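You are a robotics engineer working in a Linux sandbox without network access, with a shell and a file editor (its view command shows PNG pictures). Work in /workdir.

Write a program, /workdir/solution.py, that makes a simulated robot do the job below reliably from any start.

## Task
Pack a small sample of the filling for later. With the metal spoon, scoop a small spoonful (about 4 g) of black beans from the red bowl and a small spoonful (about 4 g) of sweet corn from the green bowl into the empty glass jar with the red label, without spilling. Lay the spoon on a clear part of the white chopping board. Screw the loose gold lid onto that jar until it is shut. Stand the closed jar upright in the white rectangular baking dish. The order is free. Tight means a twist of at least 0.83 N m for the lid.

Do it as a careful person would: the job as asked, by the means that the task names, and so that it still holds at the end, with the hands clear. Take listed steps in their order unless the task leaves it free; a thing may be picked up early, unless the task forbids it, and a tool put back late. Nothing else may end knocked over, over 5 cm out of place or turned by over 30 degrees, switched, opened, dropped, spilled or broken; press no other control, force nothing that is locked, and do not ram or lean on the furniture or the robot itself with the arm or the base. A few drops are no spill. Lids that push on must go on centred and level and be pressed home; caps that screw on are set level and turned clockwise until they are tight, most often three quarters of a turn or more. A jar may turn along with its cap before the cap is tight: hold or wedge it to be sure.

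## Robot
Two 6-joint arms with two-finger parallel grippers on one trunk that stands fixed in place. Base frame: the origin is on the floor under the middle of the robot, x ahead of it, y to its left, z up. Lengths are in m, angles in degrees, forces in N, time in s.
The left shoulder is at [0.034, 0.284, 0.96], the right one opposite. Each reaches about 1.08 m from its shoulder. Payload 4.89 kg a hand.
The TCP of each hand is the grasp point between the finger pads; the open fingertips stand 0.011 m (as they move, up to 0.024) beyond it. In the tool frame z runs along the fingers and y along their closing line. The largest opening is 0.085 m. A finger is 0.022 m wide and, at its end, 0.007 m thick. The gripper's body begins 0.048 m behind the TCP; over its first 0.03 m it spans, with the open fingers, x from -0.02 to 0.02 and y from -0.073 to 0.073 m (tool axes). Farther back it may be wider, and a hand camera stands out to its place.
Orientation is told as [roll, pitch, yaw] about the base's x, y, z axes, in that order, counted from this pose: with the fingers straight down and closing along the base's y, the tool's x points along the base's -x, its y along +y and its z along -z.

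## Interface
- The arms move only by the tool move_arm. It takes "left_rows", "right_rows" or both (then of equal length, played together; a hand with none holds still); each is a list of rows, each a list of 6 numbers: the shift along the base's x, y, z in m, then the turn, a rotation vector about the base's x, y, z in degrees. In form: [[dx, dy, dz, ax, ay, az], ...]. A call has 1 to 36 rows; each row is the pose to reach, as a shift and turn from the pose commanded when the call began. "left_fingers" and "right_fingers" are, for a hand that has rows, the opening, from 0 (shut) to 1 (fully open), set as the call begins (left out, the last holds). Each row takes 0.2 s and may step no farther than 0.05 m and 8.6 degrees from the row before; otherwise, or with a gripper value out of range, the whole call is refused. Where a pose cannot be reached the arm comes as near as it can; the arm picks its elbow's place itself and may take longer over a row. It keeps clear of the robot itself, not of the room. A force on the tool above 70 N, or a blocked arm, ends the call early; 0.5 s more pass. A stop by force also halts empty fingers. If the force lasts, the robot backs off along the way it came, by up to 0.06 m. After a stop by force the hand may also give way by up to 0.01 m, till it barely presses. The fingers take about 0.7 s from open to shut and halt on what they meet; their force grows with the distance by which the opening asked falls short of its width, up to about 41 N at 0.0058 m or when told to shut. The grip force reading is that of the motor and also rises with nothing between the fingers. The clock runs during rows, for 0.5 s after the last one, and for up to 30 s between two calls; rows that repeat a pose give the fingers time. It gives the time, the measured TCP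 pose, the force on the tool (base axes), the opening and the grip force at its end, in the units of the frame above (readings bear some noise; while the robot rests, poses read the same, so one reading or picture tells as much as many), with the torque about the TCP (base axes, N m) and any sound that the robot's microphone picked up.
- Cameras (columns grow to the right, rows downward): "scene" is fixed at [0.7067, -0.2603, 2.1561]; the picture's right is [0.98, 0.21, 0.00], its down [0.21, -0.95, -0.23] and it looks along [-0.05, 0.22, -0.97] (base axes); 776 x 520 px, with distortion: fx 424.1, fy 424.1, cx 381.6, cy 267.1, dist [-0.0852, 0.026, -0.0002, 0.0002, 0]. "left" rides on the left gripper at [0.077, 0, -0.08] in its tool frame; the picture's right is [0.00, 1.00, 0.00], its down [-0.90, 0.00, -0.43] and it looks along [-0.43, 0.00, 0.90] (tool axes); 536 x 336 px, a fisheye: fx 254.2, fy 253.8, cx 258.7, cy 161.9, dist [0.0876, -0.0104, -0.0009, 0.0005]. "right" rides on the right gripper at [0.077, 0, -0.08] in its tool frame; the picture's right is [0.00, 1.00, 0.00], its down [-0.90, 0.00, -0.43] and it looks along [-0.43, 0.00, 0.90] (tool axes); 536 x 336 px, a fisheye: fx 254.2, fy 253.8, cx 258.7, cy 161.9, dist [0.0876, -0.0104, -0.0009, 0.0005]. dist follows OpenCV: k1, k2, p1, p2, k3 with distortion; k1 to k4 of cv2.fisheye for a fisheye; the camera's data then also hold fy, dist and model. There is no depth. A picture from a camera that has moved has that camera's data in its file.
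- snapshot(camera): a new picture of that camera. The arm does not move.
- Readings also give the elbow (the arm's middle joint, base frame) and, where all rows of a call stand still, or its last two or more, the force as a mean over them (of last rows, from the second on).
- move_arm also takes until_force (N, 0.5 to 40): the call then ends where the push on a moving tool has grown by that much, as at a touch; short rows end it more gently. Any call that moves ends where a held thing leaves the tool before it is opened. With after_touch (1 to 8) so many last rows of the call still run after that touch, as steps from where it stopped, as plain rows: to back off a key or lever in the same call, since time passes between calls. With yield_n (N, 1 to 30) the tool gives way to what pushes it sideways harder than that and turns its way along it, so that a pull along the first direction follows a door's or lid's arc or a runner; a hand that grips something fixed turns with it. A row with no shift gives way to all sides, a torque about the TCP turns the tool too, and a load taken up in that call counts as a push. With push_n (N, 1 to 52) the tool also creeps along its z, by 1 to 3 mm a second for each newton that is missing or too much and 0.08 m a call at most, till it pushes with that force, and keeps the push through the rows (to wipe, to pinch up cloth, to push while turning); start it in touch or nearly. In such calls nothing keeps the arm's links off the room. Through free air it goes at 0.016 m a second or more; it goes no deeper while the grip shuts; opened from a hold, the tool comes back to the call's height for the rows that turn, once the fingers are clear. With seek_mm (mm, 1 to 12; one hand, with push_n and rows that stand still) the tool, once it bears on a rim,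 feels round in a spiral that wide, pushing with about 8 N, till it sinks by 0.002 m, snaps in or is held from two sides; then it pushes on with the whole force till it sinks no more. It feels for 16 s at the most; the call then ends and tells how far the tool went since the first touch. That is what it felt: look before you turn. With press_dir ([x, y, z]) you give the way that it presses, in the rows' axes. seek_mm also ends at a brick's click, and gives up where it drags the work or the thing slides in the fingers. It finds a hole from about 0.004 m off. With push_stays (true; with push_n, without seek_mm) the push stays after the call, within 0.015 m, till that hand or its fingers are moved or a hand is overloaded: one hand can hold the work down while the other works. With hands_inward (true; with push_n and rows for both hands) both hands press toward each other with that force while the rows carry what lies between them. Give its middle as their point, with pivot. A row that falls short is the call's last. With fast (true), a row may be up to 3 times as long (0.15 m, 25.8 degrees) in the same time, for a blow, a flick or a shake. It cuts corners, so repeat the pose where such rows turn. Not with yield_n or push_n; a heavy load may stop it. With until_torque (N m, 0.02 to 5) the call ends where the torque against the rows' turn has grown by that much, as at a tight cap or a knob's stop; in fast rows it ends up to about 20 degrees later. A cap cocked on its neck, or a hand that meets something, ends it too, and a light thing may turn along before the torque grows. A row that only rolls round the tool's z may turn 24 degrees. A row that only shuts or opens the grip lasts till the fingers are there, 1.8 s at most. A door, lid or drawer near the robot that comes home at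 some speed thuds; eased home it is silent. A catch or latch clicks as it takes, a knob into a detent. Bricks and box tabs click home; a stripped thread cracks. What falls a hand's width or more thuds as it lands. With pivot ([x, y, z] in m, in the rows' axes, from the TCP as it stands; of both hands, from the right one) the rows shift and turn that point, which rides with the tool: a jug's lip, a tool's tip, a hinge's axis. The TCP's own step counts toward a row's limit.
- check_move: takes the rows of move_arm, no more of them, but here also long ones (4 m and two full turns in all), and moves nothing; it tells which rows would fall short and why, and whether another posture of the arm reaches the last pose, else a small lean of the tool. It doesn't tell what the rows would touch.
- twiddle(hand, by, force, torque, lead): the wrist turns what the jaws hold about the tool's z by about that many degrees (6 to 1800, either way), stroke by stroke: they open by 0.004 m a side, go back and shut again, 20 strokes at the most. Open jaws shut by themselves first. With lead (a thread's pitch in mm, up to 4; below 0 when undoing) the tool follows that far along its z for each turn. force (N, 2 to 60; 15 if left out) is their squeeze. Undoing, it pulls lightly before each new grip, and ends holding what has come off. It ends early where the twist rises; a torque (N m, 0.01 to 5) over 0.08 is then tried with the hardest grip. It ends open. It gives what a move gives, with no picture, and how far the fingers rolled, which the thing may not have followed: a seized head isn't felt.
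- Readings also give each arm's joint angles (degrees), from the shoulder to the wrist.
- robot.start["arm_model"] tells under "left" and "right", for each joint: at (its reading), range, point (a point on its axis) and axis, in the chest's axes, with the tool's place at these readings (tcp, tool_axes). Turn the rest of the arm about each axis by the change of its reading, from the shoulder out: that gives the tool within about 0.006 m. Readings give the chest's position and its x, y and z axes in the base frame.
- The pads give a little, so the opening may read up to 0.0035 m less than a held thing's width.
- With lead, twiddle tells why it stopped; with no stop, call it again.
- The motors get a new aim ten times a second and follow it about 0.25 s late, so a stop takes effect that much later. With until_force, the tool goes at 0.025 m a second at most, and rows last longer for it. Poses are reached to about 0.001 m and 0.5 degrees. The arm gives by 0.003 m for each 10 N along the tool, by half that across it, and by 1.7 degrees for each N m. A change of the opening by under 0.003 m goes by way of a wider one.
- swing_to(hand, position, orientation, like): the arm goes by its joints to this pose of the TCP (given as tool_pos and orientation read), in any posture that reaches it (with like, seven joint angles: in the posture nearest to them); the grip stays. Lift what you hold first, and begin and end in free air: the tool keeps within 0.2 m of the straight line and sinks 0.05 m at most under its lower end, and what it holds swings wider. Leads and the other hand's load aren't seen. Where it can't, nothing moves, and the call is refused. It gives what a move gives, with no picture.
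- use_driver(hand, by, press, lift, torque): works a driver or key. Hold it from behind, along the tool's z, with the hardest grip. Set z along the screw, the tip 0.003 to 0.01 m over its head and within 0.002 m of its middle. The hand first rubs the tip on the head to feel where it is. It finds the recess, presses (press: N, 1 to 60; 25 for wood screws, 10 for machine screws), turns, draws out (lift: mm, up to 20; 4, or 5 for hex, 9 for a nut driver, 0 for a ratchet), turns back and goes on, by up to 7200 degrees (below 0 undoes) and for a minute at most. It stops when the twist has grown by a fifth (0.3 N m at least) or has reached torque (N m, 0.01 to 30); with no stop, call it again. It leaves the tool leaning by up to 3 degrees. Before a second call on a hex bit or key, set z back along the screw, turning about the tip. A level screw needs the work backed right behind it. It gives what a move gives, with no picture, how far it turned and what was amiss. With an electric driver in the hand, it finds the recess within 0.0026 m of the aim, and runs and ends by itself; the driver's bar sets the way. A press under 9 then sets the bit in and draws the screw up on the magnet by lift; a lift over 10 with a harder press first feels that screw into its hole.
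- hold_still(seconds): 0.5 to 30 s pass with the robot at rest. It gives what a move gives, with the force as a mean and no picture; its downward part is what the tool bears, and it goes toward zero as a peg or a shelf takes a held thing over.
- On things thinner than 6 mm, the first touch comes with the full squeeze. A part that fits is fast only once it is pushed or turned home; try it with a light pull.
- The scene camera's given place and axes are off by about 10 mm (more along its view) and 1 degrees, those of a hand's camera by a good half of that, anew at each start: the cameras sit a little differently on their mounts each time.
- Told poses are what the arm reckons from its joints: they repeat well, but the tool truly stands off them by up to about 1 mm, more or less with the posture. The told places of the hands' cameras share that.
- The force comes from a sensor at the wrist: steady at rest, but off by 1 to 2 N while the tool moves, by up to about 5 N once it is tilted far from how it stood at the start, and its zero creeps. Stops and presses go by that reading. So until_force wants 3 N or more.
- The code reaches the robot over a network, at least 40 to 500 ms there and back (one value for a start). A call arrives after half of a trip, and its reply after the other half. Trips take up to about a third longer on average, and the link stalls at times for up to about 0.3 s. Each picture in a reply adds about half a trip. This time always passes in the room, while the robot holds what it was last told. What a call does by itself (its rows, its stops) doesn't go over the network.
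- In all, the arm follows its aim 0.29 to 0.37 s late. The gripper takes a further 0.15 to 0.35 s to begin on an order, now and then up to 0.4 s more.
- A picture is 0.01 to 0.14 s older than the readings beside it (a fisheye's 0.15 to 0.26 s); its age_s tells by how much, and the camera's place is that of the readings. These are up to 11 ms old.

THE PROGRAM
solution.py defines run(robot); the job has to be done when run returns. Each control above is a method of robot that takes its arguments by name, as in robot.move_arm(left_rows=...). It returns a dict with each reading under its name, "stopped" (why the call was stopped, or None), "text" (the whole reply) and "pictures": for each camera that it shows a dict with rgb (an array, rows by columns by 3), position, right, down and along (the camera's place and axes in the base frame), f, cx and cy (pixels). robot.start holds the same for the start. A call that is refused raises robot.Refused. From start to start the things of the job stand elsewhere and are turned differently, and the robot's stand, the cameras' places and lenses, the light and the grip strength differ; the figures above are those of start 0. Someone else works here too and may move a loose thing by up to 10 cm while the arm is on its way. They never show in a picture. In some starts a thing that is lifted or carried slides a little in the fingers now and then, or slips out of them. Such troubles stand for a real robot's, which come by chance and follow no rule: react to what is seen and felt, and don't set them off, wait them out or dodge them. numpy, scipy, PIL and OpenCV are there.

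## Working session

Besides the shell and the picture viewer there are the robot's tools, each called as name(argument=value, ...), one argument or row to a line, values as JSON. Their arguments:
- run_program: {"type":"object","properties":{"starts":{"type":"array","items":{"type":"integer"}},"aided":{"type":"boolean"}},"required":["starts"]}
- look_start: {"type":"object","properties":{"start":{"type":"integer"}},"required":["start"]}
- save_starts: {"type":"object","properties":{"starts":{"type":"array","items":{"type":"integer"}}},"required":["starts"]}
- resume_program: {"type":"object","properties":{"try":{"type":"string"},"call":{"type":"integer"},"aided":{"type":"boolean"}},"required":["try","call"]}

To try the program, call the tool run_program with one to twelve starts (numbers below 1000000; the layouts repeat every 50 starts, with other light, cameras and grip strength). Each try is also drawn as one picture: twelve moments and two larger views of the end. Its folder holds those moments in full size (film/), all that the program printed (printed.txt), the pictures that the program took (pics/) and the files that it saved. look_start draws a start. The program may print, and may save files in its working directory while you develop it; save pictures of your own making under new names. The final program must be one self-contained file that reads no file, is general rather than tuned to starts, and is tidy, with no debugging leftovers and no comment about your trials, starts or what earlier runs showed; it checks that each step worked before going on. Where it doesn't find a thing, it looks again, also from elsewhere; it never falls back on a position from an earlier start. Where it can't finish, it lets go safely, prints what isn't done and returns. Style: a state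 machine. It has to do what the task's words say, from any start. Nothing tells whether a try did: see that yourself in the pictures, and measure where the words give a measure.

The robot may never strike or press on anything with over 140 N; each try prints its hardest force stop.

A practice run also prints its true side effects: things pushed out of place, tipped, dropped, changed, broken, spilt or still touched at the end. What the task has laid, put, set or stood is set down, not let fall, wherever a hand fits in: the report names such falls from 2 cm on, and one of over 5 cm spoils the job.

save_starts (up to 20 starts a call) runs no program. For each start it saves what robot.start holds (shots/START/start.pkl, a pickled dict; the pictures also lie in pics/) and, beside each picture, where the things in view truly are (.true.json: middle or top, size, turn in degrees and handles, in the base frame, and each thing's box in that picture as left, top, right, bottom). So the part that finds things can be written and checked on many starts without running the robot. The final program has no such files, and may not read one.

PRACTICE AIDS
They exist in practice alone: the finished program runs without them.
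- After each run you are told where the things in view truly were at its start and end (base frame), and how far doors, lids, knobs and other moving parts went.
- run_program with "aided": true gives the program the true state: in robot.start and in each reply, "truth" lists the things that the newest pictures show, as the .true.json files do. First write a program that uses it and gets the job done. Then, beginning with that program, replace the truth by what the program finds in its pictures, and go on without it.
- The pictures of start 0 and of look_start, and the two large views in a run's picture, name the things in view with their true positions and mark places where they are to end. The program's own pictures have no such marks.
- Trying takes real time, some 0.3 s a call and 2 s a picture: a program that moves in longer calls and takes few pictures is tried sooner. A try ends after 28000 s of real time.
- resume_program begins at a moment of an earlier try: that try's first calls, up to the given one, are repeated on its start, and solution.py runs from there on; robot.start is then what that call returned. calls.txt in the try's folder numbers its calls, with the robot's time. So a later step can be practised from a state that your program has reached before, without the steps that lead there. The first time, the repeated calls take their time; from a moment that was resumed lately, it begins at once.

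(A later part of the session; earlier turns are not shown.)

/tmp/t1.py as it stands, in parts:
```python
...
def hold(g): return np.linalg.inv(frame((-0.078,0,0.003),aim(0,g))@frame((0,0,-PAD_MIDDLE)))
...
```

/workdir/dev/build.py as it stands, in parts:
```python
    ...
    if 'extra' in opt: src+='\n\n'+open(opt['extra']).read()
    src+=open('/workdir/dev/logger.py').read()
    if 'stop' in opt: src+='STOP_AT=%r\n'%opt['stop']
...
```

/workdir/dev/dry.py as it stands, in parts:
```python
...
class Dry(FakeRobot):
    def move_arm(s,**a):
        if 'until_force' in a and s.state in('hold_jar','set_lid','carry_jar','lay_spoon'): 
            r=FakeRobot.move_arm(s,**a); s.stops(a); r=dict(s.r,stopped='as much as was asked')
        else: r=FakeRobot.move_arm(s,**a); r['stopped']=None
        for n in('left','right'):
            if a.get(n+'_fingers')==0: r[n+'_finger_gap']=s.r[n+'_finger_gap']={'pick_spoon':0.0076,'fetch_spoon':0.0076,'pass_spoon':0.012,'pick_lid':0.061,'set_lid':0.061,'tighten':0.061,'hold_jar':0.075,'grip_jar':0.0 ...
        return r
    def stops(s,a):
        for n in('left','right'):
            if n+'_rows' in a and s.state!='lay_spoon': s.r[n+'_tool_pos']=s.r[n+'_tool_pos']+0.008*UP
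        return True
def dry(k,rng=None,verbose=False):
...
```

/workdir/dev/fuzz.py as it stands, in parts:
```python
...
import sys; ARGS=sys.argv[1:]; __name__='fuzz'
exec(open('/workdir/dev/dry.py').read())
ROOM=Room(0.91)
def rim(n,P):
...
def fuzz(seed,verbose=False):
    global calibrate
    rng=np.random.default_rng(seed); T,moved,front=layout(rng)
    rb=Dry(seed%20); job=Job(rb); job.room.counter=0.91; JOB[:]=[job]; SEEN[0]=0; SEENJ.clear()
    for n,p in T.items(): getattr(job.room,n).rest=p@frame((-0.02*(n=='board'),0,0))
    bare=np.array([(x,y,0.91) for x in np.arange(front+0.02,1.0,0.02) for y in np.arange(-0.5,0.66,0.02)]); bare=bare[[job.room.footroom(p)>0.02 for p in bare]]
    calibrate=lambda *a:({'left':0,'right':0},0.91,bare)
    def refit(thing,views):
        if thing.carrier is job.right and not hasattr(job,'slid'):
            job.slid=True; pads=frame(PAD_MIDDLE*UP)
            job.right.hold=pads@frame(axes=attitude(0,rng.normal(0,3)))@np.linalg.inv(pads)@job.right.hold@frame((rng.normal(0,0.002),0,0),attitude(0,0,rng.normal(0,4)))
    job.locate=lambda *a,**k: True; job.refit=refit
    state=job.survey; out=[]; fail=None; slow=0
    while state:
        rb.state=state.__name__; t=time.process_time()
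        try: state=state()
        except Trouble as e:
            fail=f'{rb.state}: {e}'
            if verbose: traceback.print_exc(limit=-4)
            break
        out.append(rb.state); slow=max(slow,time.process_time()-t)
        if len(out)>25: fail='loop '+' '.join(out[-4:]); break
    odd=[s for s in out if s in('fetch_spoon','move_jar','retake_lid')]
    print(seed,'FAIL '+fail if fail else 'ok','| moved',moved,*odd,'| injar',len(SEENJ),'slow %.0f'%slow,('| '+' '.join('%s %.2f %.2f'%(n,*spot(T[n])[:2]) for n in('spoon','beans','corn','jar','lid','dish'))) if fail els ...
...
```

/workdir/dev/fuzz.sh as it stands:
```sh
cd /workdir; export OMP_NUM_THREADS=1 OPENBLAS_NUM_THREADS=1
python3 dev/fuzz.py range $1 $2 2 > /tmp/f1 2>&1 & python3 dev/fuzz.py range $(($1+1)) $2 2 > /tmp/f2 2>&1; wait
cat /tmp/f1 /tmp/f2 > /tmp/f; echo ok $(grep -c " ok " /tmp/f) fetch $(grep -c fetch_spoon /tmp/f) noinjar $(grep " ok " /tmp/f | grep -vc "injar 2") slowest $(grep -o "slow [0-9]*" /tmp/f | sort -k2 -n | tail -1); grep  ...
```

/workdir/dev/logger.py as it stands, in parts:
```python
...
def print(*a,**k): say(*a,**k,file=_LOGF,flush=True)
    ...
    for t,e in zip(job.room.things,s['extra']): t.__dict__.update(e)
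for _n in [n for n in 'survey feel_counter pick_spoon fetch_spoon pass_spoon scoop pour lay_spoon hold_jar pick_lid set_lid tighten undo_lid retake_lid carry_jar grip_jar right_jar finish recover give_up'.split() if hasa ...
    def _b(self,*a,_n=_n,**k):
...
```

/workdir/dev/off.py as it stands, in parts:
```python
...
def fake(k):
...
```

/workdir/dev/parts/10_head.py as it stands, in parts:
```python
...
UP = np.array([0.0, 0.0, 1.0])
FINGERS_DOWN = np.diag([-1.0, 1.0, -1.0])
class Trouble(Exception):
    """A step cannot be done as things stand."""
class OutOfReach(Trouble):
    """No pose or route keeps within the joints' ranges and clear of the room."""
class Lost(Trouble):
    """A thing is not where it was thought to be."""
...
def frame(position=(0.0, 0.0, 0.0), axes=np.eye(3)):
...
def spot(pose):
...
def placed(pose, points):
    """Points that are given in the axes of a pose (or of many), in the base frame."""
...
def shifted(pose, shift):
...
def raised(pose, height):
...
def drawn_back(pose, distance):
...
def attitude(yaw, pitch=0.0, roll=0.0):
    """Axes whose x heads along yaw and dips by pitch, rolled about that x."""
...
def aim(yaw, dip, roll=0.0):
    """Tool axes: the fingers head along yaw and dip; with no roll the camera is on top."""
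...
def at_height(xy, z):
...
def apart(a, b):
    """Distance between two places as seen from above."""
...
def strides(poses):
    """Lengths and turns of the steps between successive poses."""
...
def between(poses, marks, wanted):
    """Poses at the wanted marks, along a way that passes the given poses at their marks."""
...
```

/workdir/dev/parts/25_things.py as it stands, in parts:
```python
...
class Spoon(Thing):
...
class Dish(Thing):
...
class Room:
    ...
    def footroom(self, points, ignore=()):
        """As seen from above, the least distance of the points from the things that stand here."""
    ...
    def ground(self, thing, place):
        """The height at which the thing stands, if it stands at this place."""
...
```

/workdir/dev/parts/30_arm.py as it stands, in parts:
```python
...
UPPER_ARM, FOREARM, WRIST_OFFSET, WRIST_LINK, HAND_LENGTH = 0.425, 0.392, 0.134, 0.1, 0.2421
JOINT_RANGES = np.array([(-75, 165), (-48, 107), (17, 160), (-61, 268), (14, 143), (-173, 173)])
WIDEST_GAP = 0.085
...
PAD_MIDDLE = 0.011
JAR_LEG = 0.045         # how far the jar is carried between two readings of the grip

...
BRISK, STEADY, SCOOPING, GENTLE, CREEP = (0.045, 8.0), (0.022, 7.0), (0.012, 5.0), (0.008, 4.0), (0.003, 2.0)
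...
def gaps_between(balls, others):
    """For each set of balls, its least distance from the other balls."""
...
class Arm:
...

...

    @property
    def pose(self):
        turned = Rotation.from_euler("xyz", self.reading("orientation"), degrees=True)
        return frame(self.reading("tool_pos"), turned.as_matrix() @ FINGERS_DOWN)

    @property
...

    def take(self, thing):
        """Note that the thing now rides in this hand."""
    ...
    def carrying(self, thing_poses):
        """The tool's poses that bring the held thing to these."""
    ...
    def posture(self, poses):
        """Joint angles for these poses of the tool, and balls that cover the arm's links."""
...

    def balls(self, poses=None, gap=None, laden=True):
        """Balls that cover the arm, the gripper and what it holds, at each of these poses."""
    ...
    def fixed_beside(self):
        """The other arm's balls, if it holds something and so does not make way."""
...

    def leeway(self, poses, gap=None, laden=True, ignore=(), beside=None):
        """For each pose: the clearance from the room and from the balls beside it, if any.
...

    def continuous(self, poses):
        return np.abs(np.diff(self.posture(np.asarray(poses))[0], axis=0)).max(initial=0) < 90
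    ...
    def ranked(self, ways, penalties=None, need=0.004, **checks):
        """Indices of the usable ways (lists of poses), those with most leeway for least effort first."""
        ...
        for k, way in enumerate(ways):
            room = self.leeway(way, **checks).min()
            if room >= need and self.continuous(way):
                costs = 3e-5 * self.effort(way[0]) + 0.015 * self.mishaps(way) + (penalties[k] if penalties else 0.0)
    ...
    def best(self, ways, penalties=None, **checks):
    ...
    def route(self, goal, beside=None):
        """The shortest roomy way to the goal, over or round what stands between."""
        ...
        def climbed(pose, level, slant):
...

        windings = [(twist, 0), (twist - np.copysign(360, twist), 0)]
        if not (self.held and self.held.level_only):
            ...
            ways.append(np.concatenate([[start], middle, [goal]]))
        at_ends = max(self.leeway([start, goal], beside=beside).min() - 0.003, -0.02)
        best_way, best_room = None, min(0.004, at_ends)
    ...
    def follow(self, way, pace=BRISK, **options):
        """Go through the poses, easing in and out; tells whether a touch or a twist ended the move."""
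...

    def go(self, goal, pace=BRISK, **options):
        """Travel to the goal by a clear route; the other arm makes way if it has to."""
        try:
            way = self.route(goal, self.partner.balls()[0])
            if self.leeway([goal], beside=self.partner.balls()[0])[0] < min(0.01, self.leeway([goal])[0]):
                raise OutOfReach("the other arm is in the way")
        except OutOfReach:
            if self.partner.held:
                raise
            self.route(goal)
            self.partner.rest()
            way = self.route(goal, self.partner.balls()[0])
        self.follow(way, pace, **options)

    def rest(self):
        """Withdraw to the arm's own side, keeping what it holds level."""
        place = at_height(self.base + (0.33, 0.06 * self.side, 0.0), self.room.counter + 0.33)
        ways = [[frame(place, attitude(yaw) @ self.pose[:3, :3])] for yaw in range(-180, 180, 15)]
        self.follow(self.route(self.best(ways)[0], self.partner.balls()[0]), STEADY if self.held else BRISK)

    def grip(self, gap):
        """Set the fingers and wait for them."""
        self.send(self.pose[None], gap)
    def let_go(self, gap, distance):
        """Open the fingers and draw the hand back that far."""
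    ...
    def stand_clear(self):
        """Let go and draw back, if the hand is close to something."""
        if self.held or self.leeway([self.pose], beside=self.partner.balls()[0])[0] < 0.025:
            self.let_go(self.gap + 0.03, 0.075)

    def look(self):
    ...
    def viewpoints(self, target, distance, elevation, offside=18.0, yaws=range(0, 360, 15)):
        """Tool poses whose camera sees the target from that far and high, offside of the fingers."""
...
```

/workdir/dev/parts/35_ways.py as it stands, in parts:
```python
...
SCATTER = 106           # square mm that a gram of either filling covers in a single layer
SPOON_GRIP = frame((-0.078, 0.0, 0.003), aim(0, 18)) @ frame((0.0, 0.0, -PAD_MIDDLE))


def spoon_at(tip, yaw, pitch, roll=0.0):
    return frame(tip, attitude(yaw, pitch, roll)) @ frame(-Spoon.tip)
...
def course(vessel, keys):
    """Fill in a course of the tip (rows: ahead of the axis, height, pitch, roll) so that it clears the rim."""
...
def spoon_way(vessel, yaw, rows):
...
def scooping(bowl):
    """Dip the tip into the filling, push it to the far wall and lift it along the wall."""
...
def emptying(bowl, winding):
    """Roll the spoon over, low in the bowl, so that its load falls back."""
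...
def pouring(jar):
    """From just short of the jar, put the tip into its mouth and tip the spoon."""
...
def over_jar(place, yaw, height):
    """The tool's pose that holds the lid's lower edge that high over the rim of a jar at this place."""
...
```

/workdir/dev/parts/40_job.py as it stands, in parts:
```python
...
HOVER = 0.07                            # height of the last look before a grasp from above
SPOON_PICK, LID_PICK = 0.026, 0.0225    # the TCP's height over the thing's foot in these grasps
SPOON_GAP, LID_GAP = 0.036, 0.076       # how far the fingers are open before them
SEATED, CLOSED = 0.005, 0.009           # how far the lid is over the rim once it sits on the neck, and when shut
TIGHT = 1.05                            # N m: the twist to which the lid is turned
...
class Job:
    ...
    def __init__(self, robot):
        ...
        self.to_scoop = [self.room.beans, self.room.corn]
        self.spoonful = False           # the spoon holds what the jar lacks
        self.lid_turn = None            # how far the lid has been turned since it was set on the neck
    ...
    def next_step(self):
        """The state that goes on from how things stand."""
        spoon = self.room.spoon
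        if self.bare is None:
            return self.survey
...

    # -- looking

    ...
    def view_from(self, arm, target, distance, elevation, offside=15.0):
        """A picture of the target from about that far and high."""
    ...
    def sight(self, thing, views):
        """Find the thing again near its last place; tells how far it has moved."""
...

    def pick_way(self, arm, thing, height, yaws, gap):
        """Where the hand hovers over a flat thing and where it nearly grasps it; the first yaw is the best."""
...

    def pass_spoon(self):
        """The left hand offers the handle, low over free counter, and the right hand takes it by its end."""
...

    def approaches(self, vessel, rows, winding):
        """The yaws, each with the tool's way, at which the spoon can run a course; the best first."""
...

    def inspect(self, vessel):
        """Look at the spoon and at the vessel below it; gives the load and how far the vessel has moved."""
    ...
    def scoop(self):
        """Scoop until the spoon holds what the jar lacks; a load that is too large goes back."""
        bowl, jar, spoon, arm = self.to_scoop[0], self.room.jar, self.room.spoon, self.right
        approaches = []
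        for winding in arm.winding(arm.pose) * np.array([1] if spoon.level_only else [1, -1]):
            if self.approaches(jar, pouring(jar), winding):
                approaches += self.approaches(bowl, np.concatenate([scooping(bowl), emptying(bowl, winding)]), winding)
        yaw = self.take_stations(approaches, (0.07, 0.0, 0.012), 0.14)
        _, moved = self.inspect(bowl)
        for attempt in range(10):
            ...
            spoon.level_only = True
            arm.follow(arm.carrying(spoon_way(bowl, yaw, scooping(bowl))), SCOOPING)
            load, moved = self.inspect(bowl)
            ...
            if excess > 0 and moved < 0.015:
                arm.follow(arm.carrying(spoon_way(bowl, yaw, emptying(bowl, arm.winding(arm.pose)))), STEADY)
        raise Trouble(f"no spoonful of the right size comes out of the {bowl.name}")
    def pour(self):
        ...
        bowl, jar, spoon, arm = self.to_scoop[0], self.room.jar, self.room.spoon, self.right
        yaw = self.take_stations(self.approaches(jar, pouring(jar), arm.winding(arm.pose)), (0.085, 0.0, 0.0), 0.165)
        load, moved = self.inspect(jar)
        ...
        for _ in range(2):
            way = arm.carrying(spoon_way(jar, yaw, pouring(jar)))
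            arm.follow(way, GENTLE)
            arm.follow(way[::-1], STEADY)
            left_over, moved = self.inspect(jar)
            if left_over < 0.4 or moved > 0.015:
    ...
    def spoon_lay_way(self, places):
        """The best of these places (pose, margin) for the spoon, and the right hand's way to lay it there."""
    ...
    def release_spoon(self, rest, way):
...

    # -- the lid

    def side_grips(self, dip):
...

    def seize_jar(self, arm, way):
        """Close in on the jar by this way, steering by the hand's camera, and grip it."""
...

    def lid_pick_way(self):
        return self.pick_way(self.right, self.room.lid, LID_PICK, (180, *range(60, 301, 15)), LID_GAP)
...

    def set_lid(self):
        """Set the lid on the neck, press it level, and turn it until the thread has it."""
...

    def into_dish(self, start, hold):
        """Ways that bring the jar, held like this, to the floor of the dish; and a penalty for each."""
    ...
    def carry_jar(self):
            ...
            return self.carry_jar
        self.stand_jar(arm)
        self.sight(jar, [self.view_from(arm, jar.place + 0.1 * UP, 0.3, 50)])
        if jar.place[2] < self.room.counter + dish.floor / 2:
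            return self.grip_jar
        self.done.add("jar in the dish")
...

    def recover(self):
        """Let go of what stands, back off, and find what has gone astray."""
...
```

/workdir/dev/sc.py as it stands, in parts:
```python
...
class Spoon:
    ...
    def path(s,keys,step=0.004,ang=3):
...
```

```bash
cd /workdir; cat > dev/ed.py <<'E'
def sub(f,a,b):
    p='/workdir/dev/parts/'+f; s=open(p).read(); assert s.count(a)==1,(f,a,s.count(a)); open(p,'w').write(s.replace(a,b))
def swap(f,first,last,new):
    """replace from the line that starts with first up to (not including) last"""
    p='/workdir/dev/parts/'+f; s=open(p).read(); assert s.count(first)==1,(first,s.count(first)); i=s.index(first); j=s.index(last,i+1); open(p,'w').write(s[:i]+new+s[j:])
E
python3 - <<'E'
exec(open('/workdir/dev/ed.py').read())
A='30_arm.py'; J='40_job.py'; W='35_ways.py'
sub(A,'''    def balls(self, poses=None''','''    def reached(self, joints):
        """The tool's poses at these joint angles."""
        pan, lean, bend, nod, swivel, roll = np.radians(joints).T[..., None]
        ahead = np.hstack([np.cos(pan), -self.side * np.sin(pan), 0 * pan])
        inward = self.side * np.cross(ahead, UP)
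        upper, fore, link = (np.sin(angle) * ahead + np.cos(angle) * UP
                             for angle in (lean, lean + bend, np.pi / 2 + lean + bend - nod))
        along = np.cos(swivel) * inward + np.sin(swivel) * self.side * np.cross(link, inward)
        camera_side = np.sin(roll) * self.side * np.cross(along, link) - np.cos(roll) * link
        places = self.base + UPPER_ARM * upper + FOREARM * fore + WRIST_OFFSET * inward + WRIST_LINK * link + HAND_LENGTH * along
        axes = np.stack([camera_side, np.cross(along, camera_side), along], -1)
        return np.array([frame(*pose) for pose in zip(places, axes)])

    def balls(self, poses=None''')
swap(A,'    def leeway(','    def continuous(','''    def clearance(self, poses, gap=None, laden=True, ignore=(), beside=None):
        """For each pose: the clearance from the room and from the balls beside it, if any."""
        balls = self.balls(poses, gap, laden)
        clearance = self.room.clearance(balls, ignore)
        return clearance if beside is None else np.minimum(clearance, gaps_between(balls, beside) - 0.01)

    def leeway(self, poses, **checks):
        """The clearance, shrunk near the end of a joint's range, and negative beyond that."""
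        joints = self.posture(np.asarray(poses))[0]
        slack = np.minimum(joints - JOINT_RANGES[:, 0], JOINT_RANGES[:, 1] - joints).min(1)
        return np.minimum(self.clearance(poses, **checks), 0.01 + np.minimum(0.002 * slack, 0.015 * slack))

''')
swap(A,'        windings = [(twist, 0)','        at_ends =','''        upright = self.held and self.held.level_only
        windings = [(twist, 0), (twist - np.copysign(360, twist), 0)] + [(twist, 360), (twist, -360)] * (not upright)
        ways = []
        for level, slant in itertools.product(levels, (0.0, 0.7)):
            first, last = climbed(start, level, slant), climbed(goal, level, slant)
            middles = [] if upright else [self.reached(np.linspace(*self.posture(np.array([first, last]))[0], len(shares)))]
            for yaw, roll in windings:
                middle = between([first, frame(spot(last), attitude(-yaw) @ last[:3, :3])], [0, 1], shares)
                yawed, rolled = (Rotation.from_rotvec(np.outer(shares, UP * angle), True).as_matrix() for angle in (yaw, roll))
                middle[:, :3, :3] = yawed @ middle[:, :3, :3] @ rolled
                middles.append(middle)
            for middle, bulge in itertools.product(middles, bulges):
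                ways.append(np.array([start, *map(shifted, middle, arch * bulge), goal]))
''')
swap(A,'    def go(','    def grip(','''    def go(self, goal, pace=BRISK, **options):
        """Travel to the goal by a clear route; the other arm makes way if it has to and can."""
        beside, way = self.partner.balls()[0], None
        if self.partner.held or self.clearance([goal], beside=beside)[0] >= min(0.01, self.clearance([goal])[0]):
            with contextlib.suppress(OutOfReach):
                way = self.route(goal, beside)
        if way is None and not self.partner.held:
            self.partner.rest(self.balls(self.route(goal)[::4]).reshape(-1, 4))
        self.follow(self.route(goal, self.partner.balls()[0]) if way is None else way, pace, **options)

    def rest(self, beside=None):
        """Withdraw to the arm's own side, clear of these balls, keeping what it holds level."""
        tilts = [self.pose[:3, :3]] + [FINGERS_DOWN] * (not self.held)
        for (x, y, height), tilt in itertools.product(RESTS, tilts):
            place = at_height(self.base + (x, y * self.side, 0.0), self.room.counter + height)
            ways = [[frame(place, attitude(yaw) @ tilt)] for yaw in range(-180, 180, 15)]
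            for k in self.ranked(ways, need=0.012, beside=beside)[:2]:
                with contextlib.suppress(OutOfReach):
                    return self.follow(self.route(ways[k][0], self.partner.balls()[0]), STEADY if self.held else BRISK)
        raise OutOfReach(f"the {self.name} hand finds no place to wait at")

''')
sub(A,'''        if self.held or self.leeway([self.pose], beside=self.partner.balls()[0])[0] < 0.025:
''','''        if self.held or self.cramped:
''')
sub(A,'''    def take(self, thing):''','''    @property
    def cramped(self):
        return self.clearance([self.pose], beside=self.partner.balls()[0])[0] < 0.025

    def take(self, thing):''')
sub(A,'''JAR_LEG =''','''RESTS = [(0.33, 0.06, 0.33), (0.36, 0.24, 0.33), (0.5, 0.24, 0.38)]    # ahead of the shoulder, outward, over the counter
JAR_LEG =''')
sub(A,'''            room = self.leeway(way, **checks).min()
''','''            room = self.leeway(way, **checks).min()
''')

sub(W,'''def spoon_at(''','''def spoon_grasp(x=0.0, tilt=0.0, turn=0.0):
    """The tool's pose, in the axes of the lying spoon, that pinches its handle at x, tilted about the handle."""
    handle = np.interp(x, Spoon.edge[:, 0], Spoon.edge[:, 2])
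    lift = SPOON_PICK - handle + 0.015 * abs(np.sin(np.radians(tilt)))
    return frame((x, 0.0, handle), attitude(0, 0, tilt)) @ frame(lift * UP, aim(turn, 90))


def jar_grip(yaw, dip, roll=180):
    """The tool's pose, in the jar's axes, that grips its body from the side."""
    return drawn_back(frame((0.082 + 0.0003 * dip) * UP, aim(yaw, dip, roll)), 0.00022 * dip)


def spoon_at(''')
sub(J,'''SPOON_PICK, LID_PICK = 0.026, 0.0225    # the TCP's height over the thing's foot in these grasps
SPOON_GAP, LID_GAP = 0.036, 0.076       # how far the fingers are open before them
''','''SPOON_GAP, NARROW_GAP, LID_GAP = 0.036, 0.024, 0.076    # how far the fingers are open before such grasps
# Grasps from above in the thing's axes, the best first.  The cramped ones only serve to shift the spoon.
SPOON_GRASPS = [spoon_grasp(x, 0, turn) for x in (0.0, 0.014) for turn in (0, -6, 6, -12, 12)]
CRAMPED_GRASPS = [spoon_grasp(x, side * tilt, turn) for x, tilt in ((0, 0), (0.02, 0), (-0.025, 0), (0, 14), (0.02, 14),
                                                                   (-0.025, 12), (-0.05, 0), (0, 27), (0.02, 27))
                  for side in (1, -1) for turn in (0, 180, 15, -15, 165, 195)]
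LID_GRASPS = [frame(LID_PICK * UP, aim(180 + turn, 90)) for turn in sorted(range(-180, 180, 15), key=abs)]
# Where the left camera watches the spoon from: a factor on the distance, elevation, offside of the fingers.
POSTS = [(1.0, 56, 18), (1.2, 56, 8), (1.2, 72, 18), (1.5, 60, 8)]
''')
sub(W,'SPOON_GRIP =','SPOON_PICK, LID_PICK = 0.026, 0.0225    # the TCP\'s height over the thing\'s foot in a grasp from above\nSPOON_GRIP =')
sub(J,'''        self.spoonful = False           #''','''        self.shifting = False           # the spoon has been taken up only to be laid elsewhere
        self.spoonful = False           #''')
swap(J,'        spoon = self.room.spoon\n        if self.bare is None','    # -- looking','''        spoon, jar = self.room.spoon, self.room.jar
        if self.bare is None:
            return self.survey
        if "lid tight" in self.done:
            return self.carry_jar if jar.carrier else self.grip_jar
        if jar.carrier and not jar.carrier.grounded:
            return self.move_jar
        if "spoon on the board" in self.done:
            if not jar.carrier:
                return self.hold_jar
            return self.tighten if self.lid_turn is not None else self.set_lid if self.right.held else self.pick_lid
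        if not spoon.carrier:
            return self.pick_spoon
        if self.shifting or spoon.carrier is self.left:
            return self.shift_spoon if self.shifting else self.pass_spoon
        return self.lay_spoon if not self.to_scoop else self.pour if self.spoonful else self.scoop

''')
swap(J,'    def pick_way(','    def pass_spoon(','''    def pick_way(self, arm, thing, grasps, gap, pose=None):
        """Where the hand hovers over a thing (at this pose) and where it nearly grasps it."""
        grasps = (thing.pose if pose is None else pose) @ np.array(grasps)
        return arm.best([[drawn_back(grasp, HOVER), drawn_back(grasp, 0.008)] for grasp in grasps],
                        list(np.linspace(0.0, 0.02, len(grasps))), gap=gap, laden=False, ignore=(thing,),
                        beside=None if pose is not None else arm.fixed_beside())

    def can_pick(self, *how):
        with contextlib.suppress(OutOfReach):
            return bool(self.pick_way(*how))

    def pick(self, arm, thing, grasps, gap, widths):
        """Take a thing from above, after a last look from just over it."""
        for _ in range(4):
            before, above = thing.pose, self.pick_way(arm, thing, grasps, gap)[0]
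            arm.go(above, gap=gap)
            self.sight(thing, [arm.look()])
            lengths, turns = strides([before, thing.pose])
            if lengths[0] < 0.008 and turns[0] < 8:
                break
        else:
            raise Trouble(f"the {thing.name} does not stay in place")
        grasp = thing.pose @ np.linalg.inv(before) @ drawn_back(above, -HOVER)
        arm.follow([drawn_back(grasp, 0.03)], STEADY)
        if arm.follow([grasp], GENTLE, until_force=7) and arm.pose[2, 3] > grasp[2, 3] + 0.004:
            raise Lost(thing, "or something else is under a finger")
        arm.grip(0.0)
        if not widths[0] < arm.gap < widths[1]:
            raise Lost(thing, "is not squarely between the fingers")
        arm.take(thing)
        arm.follow([drawn_back(grasp, 0.03)], GENTLE)

    def set_down(self, arm, rests):
        """Lower what the hand holds until it stands in one of these poses (the first is the best), and let go."""
        ways = [[raised(pose, 0.02)] for pose in arm.carrying(rests)]
        above = arm.best(ways, list(np.linspace(0.0, 0.01, len(ways))), beside=arm.fixed_beside())[0]
        arm.go(above, STEADY)
        self.lower(arm, 0.02)

    def lower(self, arm, drop):
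        """Lower what the hand holds by about that much, until it stands, and let go."""
        if not arm.follow([raised(arm.pose, -drop - 0.008)], CREEP, until_force=4):
            raise Trouble(f"the {arm.held.name} meets no ground")
        arm.let_go(arm.gap + 0.02, 0.09 if arm.held is self.room.jar else HOVER)

    def free_places(self, thing, room_needed):
        """Places of bare counter with that much room round them, those nearest to the thing first."""
        places = np.unique(np.round(self.bare[:, :2] / 0.025), axis=0) * 0.025
        places = [at_height(place, self.room.counter) for place in sorted(places, key=lambda place: apart(place, thing.place))]
        return (place for place in places if place[0] > self.bare[:, 0].min() + room_needed / 2
                and self.room.footroom(place, (thing,)) > room_needed)

    # -- the spoon

    def pick_spoon(self):
        spoon = self.room.spoon
        self.shifting = spoon.level_only = self.spoonful = False
        if not self.can_pick(self.left, spoon, SPOON_GRASPS, SPOON_GAP):
            return self.shift_spoon
        self.pick(self.left, spoon, SPOON_GRASPS, SPOON_GAP, (0.004, 0.013))
        self.left.hold = np.linalg.inv(frame((-self.left.hold[0, 3], 0.0, SPOON_PICK), aim(0, 90)))
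        return self.pass_spoon

    def spoon_rests(self):
        """Poses on free counter from which the left hand can take the spoon, the nearest first."""
        spoon = self.room.spoon
        rests = (frame(place, attitude(spoon.yaw + turn)) for place in itertools.islice(self.free_places(spoon, 0.07), 0, None, 2)
                 for turn in (0, -40, 40, -80, 80))
        return list(itertools.islice(
            (rest for rest in rests if self.room.footroom(placed(rest, Spoon.edge), (spoon,)) > 0.03
             and placed(rest, Spoon.edge)[:, 0].min() > self.bare[:, 0].min()
             and self.can_pick(self.left, spoon, SPOON_GRASPS[:1], 2 * SPOON_GAP, rest)), 60))

    def shift_spoon(self):
        """The spoon lies where the left hand cannot take it well: either hand lays it in the open."""
        spoon, self.shifting = self.room.spoon, True
        if not spoon.carrier:
            arm = self.left if self.can_pick(self.left, spoon, CRAMPED_GRASPS, NARROW_GAP) else self.right
            self.pick(arm, spoon, CRAMPED_GRASPS, NARROW_GAP, (0.003, 0.015))
        self.set_down(spoon.carrier, self.spoon_rests())
        return self.pick_spoon

''')
swap(J,'    def approaches(','    def inspect(','''    def approaches(self, vessel, rows, winding, shift=(0.0, 0.0, 0.0)):
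        """The yaws, each with the tool's way, at which the spoon can run a course; the best first."""
        arm, yaws = self.right, range(-90, 181, 10)
        ways = [arm.carrying(shifted(spoon_way(vessel, yaw, rows[::2]), shift)) for yaw in yaws]
        return [(yaws[k], ways[k]) for k in arm.ranked(ways, ignore=(vessel,), need=0.008)
                if arm.winding(ways[k][0]) == winding]

    def windings(self, place, choice=1):
        """The wrist's windings in which the spoon has that much choice of ways into a jar at this place."""
        arm, jar = self.right, self.room.jar
        windings = arm.winding(arm.pose) * np.array([1] if self.room.spoon.level_only else [1, -1])
        return [winding for winding in windings if len(self.approaches(jar, pouring(jar), winding, place - jar.place)) >= choice]

    def take_stations(self, approaches, target, distance):
        """Bring the spoon to the start of a course, and the left camera to where it watches; gives the yaw.

        If it can, the left hand takes a post at which it may stay during the course.
        """
        sides = ((0, -20, 20, -40, 40), (-60, 60, -80, 80, -100, 100))
        for stays, (stretch, *angles), offsets, (yaw, way) in itertools.product((True, False), POSTS, sides, approaches):
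            posts = self.left.viewpoints(placed(way[0] @ self.right.hold, [target])[0], stretch * distance, *angles,
                                         [yaw + 180 + offset for offset in offsets])
            swept = self.right.balls(way[::2] if stays else way[:1]).reshape(-1, 4)
            for k in self.left.ranked([[post] for post in posts], [0.0004 * abs(offset) for offset in offsets],
                                      need=0.002, beside=swept)[:1]:
                with contextlib.suppress(OutOfReach):
                    self.right.go(way[0], STEADY if self.room.spoon.level_only else BRISK)
                    self.left.go(posts[k])
                    return yaw
        raise OutOfReach("the spoon finds no way in")

    def run_course(self, vessel, yaw, rows, *paces):
        """Take the spoon along a course, and at a second pace back again; the left hand makes way if it has to."""
        post, way = self.left.pose, self.right.carrying(spoon_way(vessel, yaw, rows))
        swept = self.right.balls(way[::3]).reshape(-1, 4)
        in_the_way = gaps_between(self.left.balls()[0], swept) < 0.003
        if in_the_way:
            self.left.rest(swept)
        for pace, sense in zip(paces, (1, -1)):
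            self.right.follow(way[::sense], pace)
        if in_the_way:
            self.left.go(post)

''')
sub(J,'''        bowl, jar, spoon, arm = self.to_scoop[0], self.room.jar, self.room.spoon, self.right
        approaches = []
        for winding in arm.winding(arm.pose) * np.array([1] if spoon.level_only else [1, -1]):
            if self.approaches(jar, pouring(jar), winding):
                approaches += self.approaches(bowl, np.concatenate([scooping(bowl), emptying(bowl, winding)]), winding)
''','''        bowl, jar, spoon, arm = self.to_scoop[0], self.room.jar, self.room.spoon, self.right
        windings = self.windings(jar.place, 2)
        approaches = [approach for winding in windings for approach in
                      self.approaches(bowl, np.concatenate([scooping(bowl), emptying(bowl, winding)]), winding)]
        if not approaches and len(windings) < 2 - spoon.level_only:
            return self.move_jar
''')
sub(J,'arm.follow(arm.carrying(spoon_way(bowl, yaw, scooping(bowl))), SCOOPING)','self.run_course(bowl, yaw, scooping(bowl), SCOOPING)')
sub(J,'arm.follow(arm.carrying(spoon_way(bowl, yaw, emptying(bowl, arm.winding(arm.pose)))), STEADY)','self.run_course(bowl, yaw, emptying(bowl, arm.winding(arm.pose)), STEADY)')
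sub(J,'''        yaw = self.take_stations(self.approaches(jar, pouring''','''        if not self.windings(jar.place):
            return self.move_jar
        yaw = self.take_stations(self.approaches(jar, pouring''')
sub(J,'''            way = arm.carrying(spoon_way(jar, yaw, pouring(jar)))
            arm.follow(way, GENTLE)
            arm.follow(way[::-1], STEADY)
''','''            self.run_course(jar, yaw, pouring(jar), GENTLE, STEADY)
''')
swap(J,'    # -- the lid\n','    def seize_jar(','''    # -- the jar

    def side_grips(self, place, dip, roll=180):
        """Ways in which a hand closes in on the side of a jar at this place; unrolled, its camera is on top."""
        grips = [shifted(jar_grip(yaw, dip, roll), place) for yaw in range(-180, 180, 10)]
        return [[drawn_back(grip, distance) for distance in (0.085, 0.055, 0.025, 0.0)] for grip in grips]

''')
swap(J,'    def lid_pick_way(','    def set_lid(','''    def jar_ways(self, start, hold, places):
        """Ways that bring the jar, held like this, over the rims to these places; and a penalty for each."""
        ways = []
        for place, yaw in itertools.product(places, range(0, 360, 10)):
            down = frame(place, attitude(yaw)) @ np.linalg.inv(hold)
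            above = raised(down, Dish.height + 0.02)
            ways.append([*between([raised(start, above[2, 3] - start[2, 3]), above], [0, 1], np.linspace(0, 1, 10)), down])
        return ways, list(np.repeat(np.linspace(0.0, 0.009, len(places)), 36))

    def take_jar(self, places, dips):
        """Take the jar with a free hand, so that it can be stood at one of these places; gives that arm."""
        jar = self.room.jar
        for dip, arm in itertools.product(dips, (arm for arm in self.arms if not arm.held)):
            ways = self.side_grips(jar.place, dip)
            for k in arm.ranked(ways, ignore=(jar,), gap=WIDEST_GAP, need=0.006, beside=arm.fixed_beside()):
                onward, _ = self.jar_ways(ways[k][-1], np.linalg.inv(ways[k][-1]) @ jar.pose, places)
                if any(arm.leeway(way[-2:], ignore=(jar,), gap=0.075).min() > 0.008
                       and arm.leeway(way, ignore=(jar,), gap=0.075).min() > 0.008 and arm.continuous(way) for way in onward):
                    arm.partner.rest()
                    self.seize_jar(arm, ways[k])
                    arm.follow([raised(arm.pose, 0.015)], GENTLE)
                    return arm
        raise OutOfReach("no hand can carry the jar")

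    def stand_jar(self, arm):
        """Lower the jar straight down until it stands, let go, and see where it stands."""
        jar = self.room.jar
        self.lower(arm, jar.place[2] - self.room.ground(jar, jar.place))
        self.sight(jar, [self.view_from(arm, jar.place + 0.1 * UP, 0.3, 50)])

    def move_jar(self):
        """Stand the jar on the nearest free place at which the next step can be done."""
        jar = self.room.jar
        if self.right.held and not jar.carrier:
            self.right.rest()
        if "spoon on the board" in self.done:
            places = filter(self.jar_holds, self.free_places(jar, 0.075))
        else:
            wanted = 2 - self.room.spoon.level_only
            places = (place for place in self.free_places(jar, 0.075) if len(self.windings(place, 3)) == wanted)
        places = list(itertools.islice(places, 0, 16, 2))
        arm = jar.carrier or self.take_jar(places, (20, 35, 50))
        down = arm.best(*self.jar_ways(arm.pose, arm.hold, places), laden=False)[-1]
        arm.go(raised(down, 0.02 + 0.05 * arm.sagging), STEADY)
        self.stand_jar(arm)
        return self.next_step()

    # -- the lid

    def jar_holds(self, place, fetching=()):
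        """Ways to hold a jar at this place with the left hand, clear of the right one as it fetches and turns the lid."""
        jar, capper = self.room.jar, self.right
        turning = [over_jar(place, yaw, -0.01) for yaw in range(60, 301, 30)]
        if not capper.ranked([turning + [over_jar(place, 270, 0.03)]], ignore=(jar,), need=0.012, laden=False):
            return []
        swept = np.concatenate([capper.balls(turning, gap=0.069, laden=False) - (0, 0, 0, 0.012),
                                *(capper.balls([pose], gap=LID_GAP, laden=False) for pose in fetching)]).reshape(-1, 4)
        ways = self.side_grips(place, 20)
        return [ways[k] for k in self.left.ranked(ways, need=0.003, gap=WIDEST_GAP, laden=False, ignore=(jar,), beside=swept)]

    def hold_jar(self):
        """The left hand holds the jar still; if it would then be in the way, the lid is fetched first."""
        jar, lid = self.room.jar, self.room.lid
        loose = self.lid_turn is None and not lid.carrier
        if not self.jar_holds(jar.place) or loose and not self.can_pick(self.right, lid, LID_GRASPS, LID_GAP):
            return self.move_jar
        ways = self.jar_holds(jar.place, self.pick_way(self.right, lid, LID_GRASPS, LID_GAP) if loose else ())
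        if not ways:
            return self.pick_lid
        if lid.carrier:
            self.right.rest()
        self.seize_jar(self.left, ways[0])
        self.left.grounded = True
        return self.next_step()

    def pick_lid(self):
        if self.left.held and not self.can_pick(self.right, self.room.lid, LID_GRASPS, LID_GAP):
            self.left.let_go(WIDEST_GAP, 0.085)
            return self.hold_jar
        self.pick(self.right, self.room.lid, LID_GRASPS, LID_GAP, (0.055, 0.066))
        return self.next_step()

''')
swap(J,'    def into_dish(','    def recover(','''    def dish_places(self):
        offsets = sorted(itertools.product((0, -0.04, 0.04), (0, -0.02, 0.02)), key=np.linalg.norm)
        return placed(self.room.dish.pose, [(x, y, Dish.floor) for x, y in offsets])

    def see_dish(self, arms):
        """Look at the dish with the first of these arms that can; tells how far it has moved."""
        for arm in arms:
            with contextlib.suppress(OutOfReach):
                return self.sight(self.room.dish, [self.view_from(arm, self.room.dish.place, 0.4, 58)])
        return 0.0

    def grip_jar(self):
        """Take the jar so that the hand will clear the dish's rim."""
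        self.see_dish(self.arms)
        self.take_jar(self.dish_places(), (35, 27, 45))
        return self.carry_jar

    def carry_jar(self):
        """Stand the jar in the dish, and see that it stands there."""
        jar, arm = self.room.jar, self.room.jar.carrier
        above = arm.best(*self.jar_ways(arm.pose, arm.hold, self.dish_places()), laden=False)[-2]
        arm.go(raised(above, 0.05 * arm.sagging), STEADY)
        if self.see_dish([arm.partner]) > 0.01:
            arm.partner.rest()
            return self.carry_jar
        self.stand_jar(arm)
        if jar.place[2] < self.room.counter + Dish.floor / 2:
            return self.grip_jar
        self.done.add("jar in the dish")
        with contextlib.suppress(OutOfReach):
            arm.rest()
        return None

    # -- setbacks

    def put_aside(self, arm):
        """Set down what the hand holds, on the nearest free part of the counter."""
        thing = arm.held
        if thing is not self.room.spoon:
            places = itertools.islice(self.free_places(thing, 0.06), 40)
            self.set_down(arm, [frame(place, attitude(thing.yaw + turn)) for place in places for turn in (0, -45, 45)])
        elif self.shifting or arm is self.left:
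            self.set_down(arm, self.spoon_rests())
        else:
            rest, way = self.spoon_lay_way([(rest, 0.0) for rest in self.spoon_rests()])
            arm.go(way[0], STEADY)
            self.release_spoon(rest, way)

''')
sub(J,'''                    self.stand_jar(arm)
                elif arm.held and not arm.grounded:
                    arm.follow([raised(arm.pose, 0.04)], GENTLE)
''','''                    self.lower(arm, jar.place[2] - self.room.counter)
                elif arm.held and not arm.grounded:
                    if arm.cramped or arm.sagging:
                        arm.follow([raised(arm.pose, 0.04)], GENTLE)
''')
for f in('dev/dry.py','dev/fuzz.py','dev/logger.py'):
    s=open(f).read().replace('fetch_spoon','shift_spoon').replace("'grip_jar':0.075","'grip_jar':0.075,'move_jar':0.075").replace("('hold_jar','set_lid',","('hold_jar','move_jar','shift_spoon','set_lid',").replace("grip_jar right_jar","grip_jar move_jar right_jar").replace("s.state!='lay_spoon'","s.state not in('lay_spoon','shift_spoon')"); open(f,'w').write(s)
s=open('dev/fuzz.sh').read().replace('fetch $(grep -c fetch_spoon /tmp/f)','shift $(grep -c shift_spoon /tmp/f) movejar $(grep -c move_jar /tmp/f)'); open('dev/fuzz.sh','w').write(s)
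E
cat > /tmp/t58.py <<'E'
import sys; sys.path.insert(0,'/workdir/dev')
exec(open('/workdir/dev/off.py').read())
room,L,R=fake(0); rng=np.random.default_rng(0)
for A in (L,R):
    q=rng.uniform(JOINT_RANGES[:,0]*0.3+10,JOINT_RANGES[:,1]*0.5,(50,6)); q[:,1]=rng.uniform(10,60,50); P=A.reached(q); print(np.abs(A.posture(P)[0]-q).max(),np.abs(np.linalg.det(P)-1).max())
print(np.linalg.inv(spoon_grasp(0.014)))
E
python3 /tmp/t58.py; python3 dev/fuzz.py 11 86 54 76 2>&1 | cut -c1-250
```

```text
2.550580724403062e-07 8.881784197001252e-16
1.6070523045641494e-07 8.881784197001252e-16
[[ 1.     0.     0.    -0.014]
 [-0.    -1.    -0.    -0.   ]
 [ 0.    -0.    -1.     0.026]
 [ 0.     0.     0.     1.   ]]
Traceback (most recent call last):
  File "/workdir/dev/fuzz.py", line 47, in fuzz
    try: state=state()
               ~~~~~^^
  File "/workdir/dev/parts/40_job.py", line 591, in carry_jar
    self.stand_jar(arm)
    ~~~~~~~~~~~~~~^^^^^
  File "/workdir/dev/parts/40_job.py", line 448, in stand_jar
    self.sight(jar, [self.view_from(arm, jar.place + 0.1 * UP, 0.3, 50)])
                     ~~~~~~~~~~~~~~^^^^^^^^^^^^^^^^^^^^^^^^^^^^^^^^^^^^
  File "/workdir/dev/parts/40_job.py", line 88, in view_from
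    raise OutOfReach(f"the {arm.name} hand finds no place to look from")
fuzz.OutOfReach: the left hand finds no place to look from
11 FAIL carry_jar: the left hand finds no place to look from | moved None | injar 2 slow 1 | spoon 0.45 0.59 beans 0.51 0.28 corn 0.48 -0.10 jar 0.58 0.01 lid 0.50 -0.25 dish 0.84 0.27
Traceback (most recent call last):
  File "/workdir/dev/fuzz.py", line 47, in fuzz
    try: state=state()
               ~~~~~^^
  File "/workdir/dev/parts/40_job.py", line 340, in pour
    yaw = self.take_stations(self.approaches(jar, pouring(jar), arm.winding(arm.pose)), (0.085, 0.0, 0.0), 0.165)
  File "/workdir/dev/parts/40_job.py", line 290, in take_stations
    raise OutOfReach("the spoon finds no way in")
fuzz.OutOfReach: the spoon finds no way in
86 FAIL pour: the spoon finds no way in | moved None | injar 1 slow 0 | spoon 0.59 0.51 beans 0.56 0.20 corn 0.62 -0.10 jar 0.67 0.11 lid 0.60 -0.30 dish 0.89 0.22
54 ok | moved None move_jar | injar 2 slow 2 
76 ok | moved corn | injar 2 slow 1 
```

```bash
cd /workdir; ls dev dev/parts; wc -l dev/parts/*.py; cat dev/build.py
```

```text
dev:
brief.sh
build.py
cam0.py
collect.py
crop.py
dry.py
dry_stubs.py
dryall.sh
e1.py
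e2.py
e3.py
e4.py
e5.py
e6.py
e7.py
ed.py
fuzz.py
fuzz.sh
kin.py
lib0.py
loads.py
logger.py
mont.py
moved.py
off.py
parts
sc.py
x_cheap.py
x_corn.py
x_injar.py
x_lid.py
x_probe.py

dev/parts:
10_head.py
20_camera.py
25_things.py
27_find.py
30_arm.py
35_ways.py
40_job.py
  127 dev/parts/10_head.py
  200 dev/parts/20_camera.py
  207 dev/parts/25_things.py
  140 dev/parts/27_find.py
  345 dev/parts/30_arm.py
  140 dev/parts/35_ways.py
  650 dev/parts/40_job.py
 1809 total
"""build.py [final] [extra=file] [resume=dir:state[:n]] [stop=state]"""
import sys,glob,pickle
opt=dict(a.split('=',1) if '=' in a else (a,1) for a in sys.argv[1:])
src=''.join(open(f).read().rstrip()+'\n\n\n' for f in sorted(glob.glob('/workdir/dev/parts/*.py'))).rstrip()+'\n'
if 'final' not in opt:
    if 'extra' in opt: src+='\n\n'+open(opt['extra']).read()
    src+=open('/workdir/dev/logger.py').read()
    if 'stop' in opt: src+='STOP_AT=%r\n'%opt['stop']
    if 'resume' in opt:
        d,state,*n=opt['resume'].split(':'); log=pickle.load(open(glob.glob('/workdir/'+d+'/**/log.pkl',recursive=True)[0],'rb'))
        s=[e for e in log['events'] if e['state']==state][int(n[0]) if n else 0]; s['arm_model']=log.get('arm_model')
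        src+='RESUME=%r\n'%pickle.dumps(s); print('resume',d,'call',s['calls'])
open('/workdir/solution.py','w').write(src); compile(src,'solution.py','exec')
```

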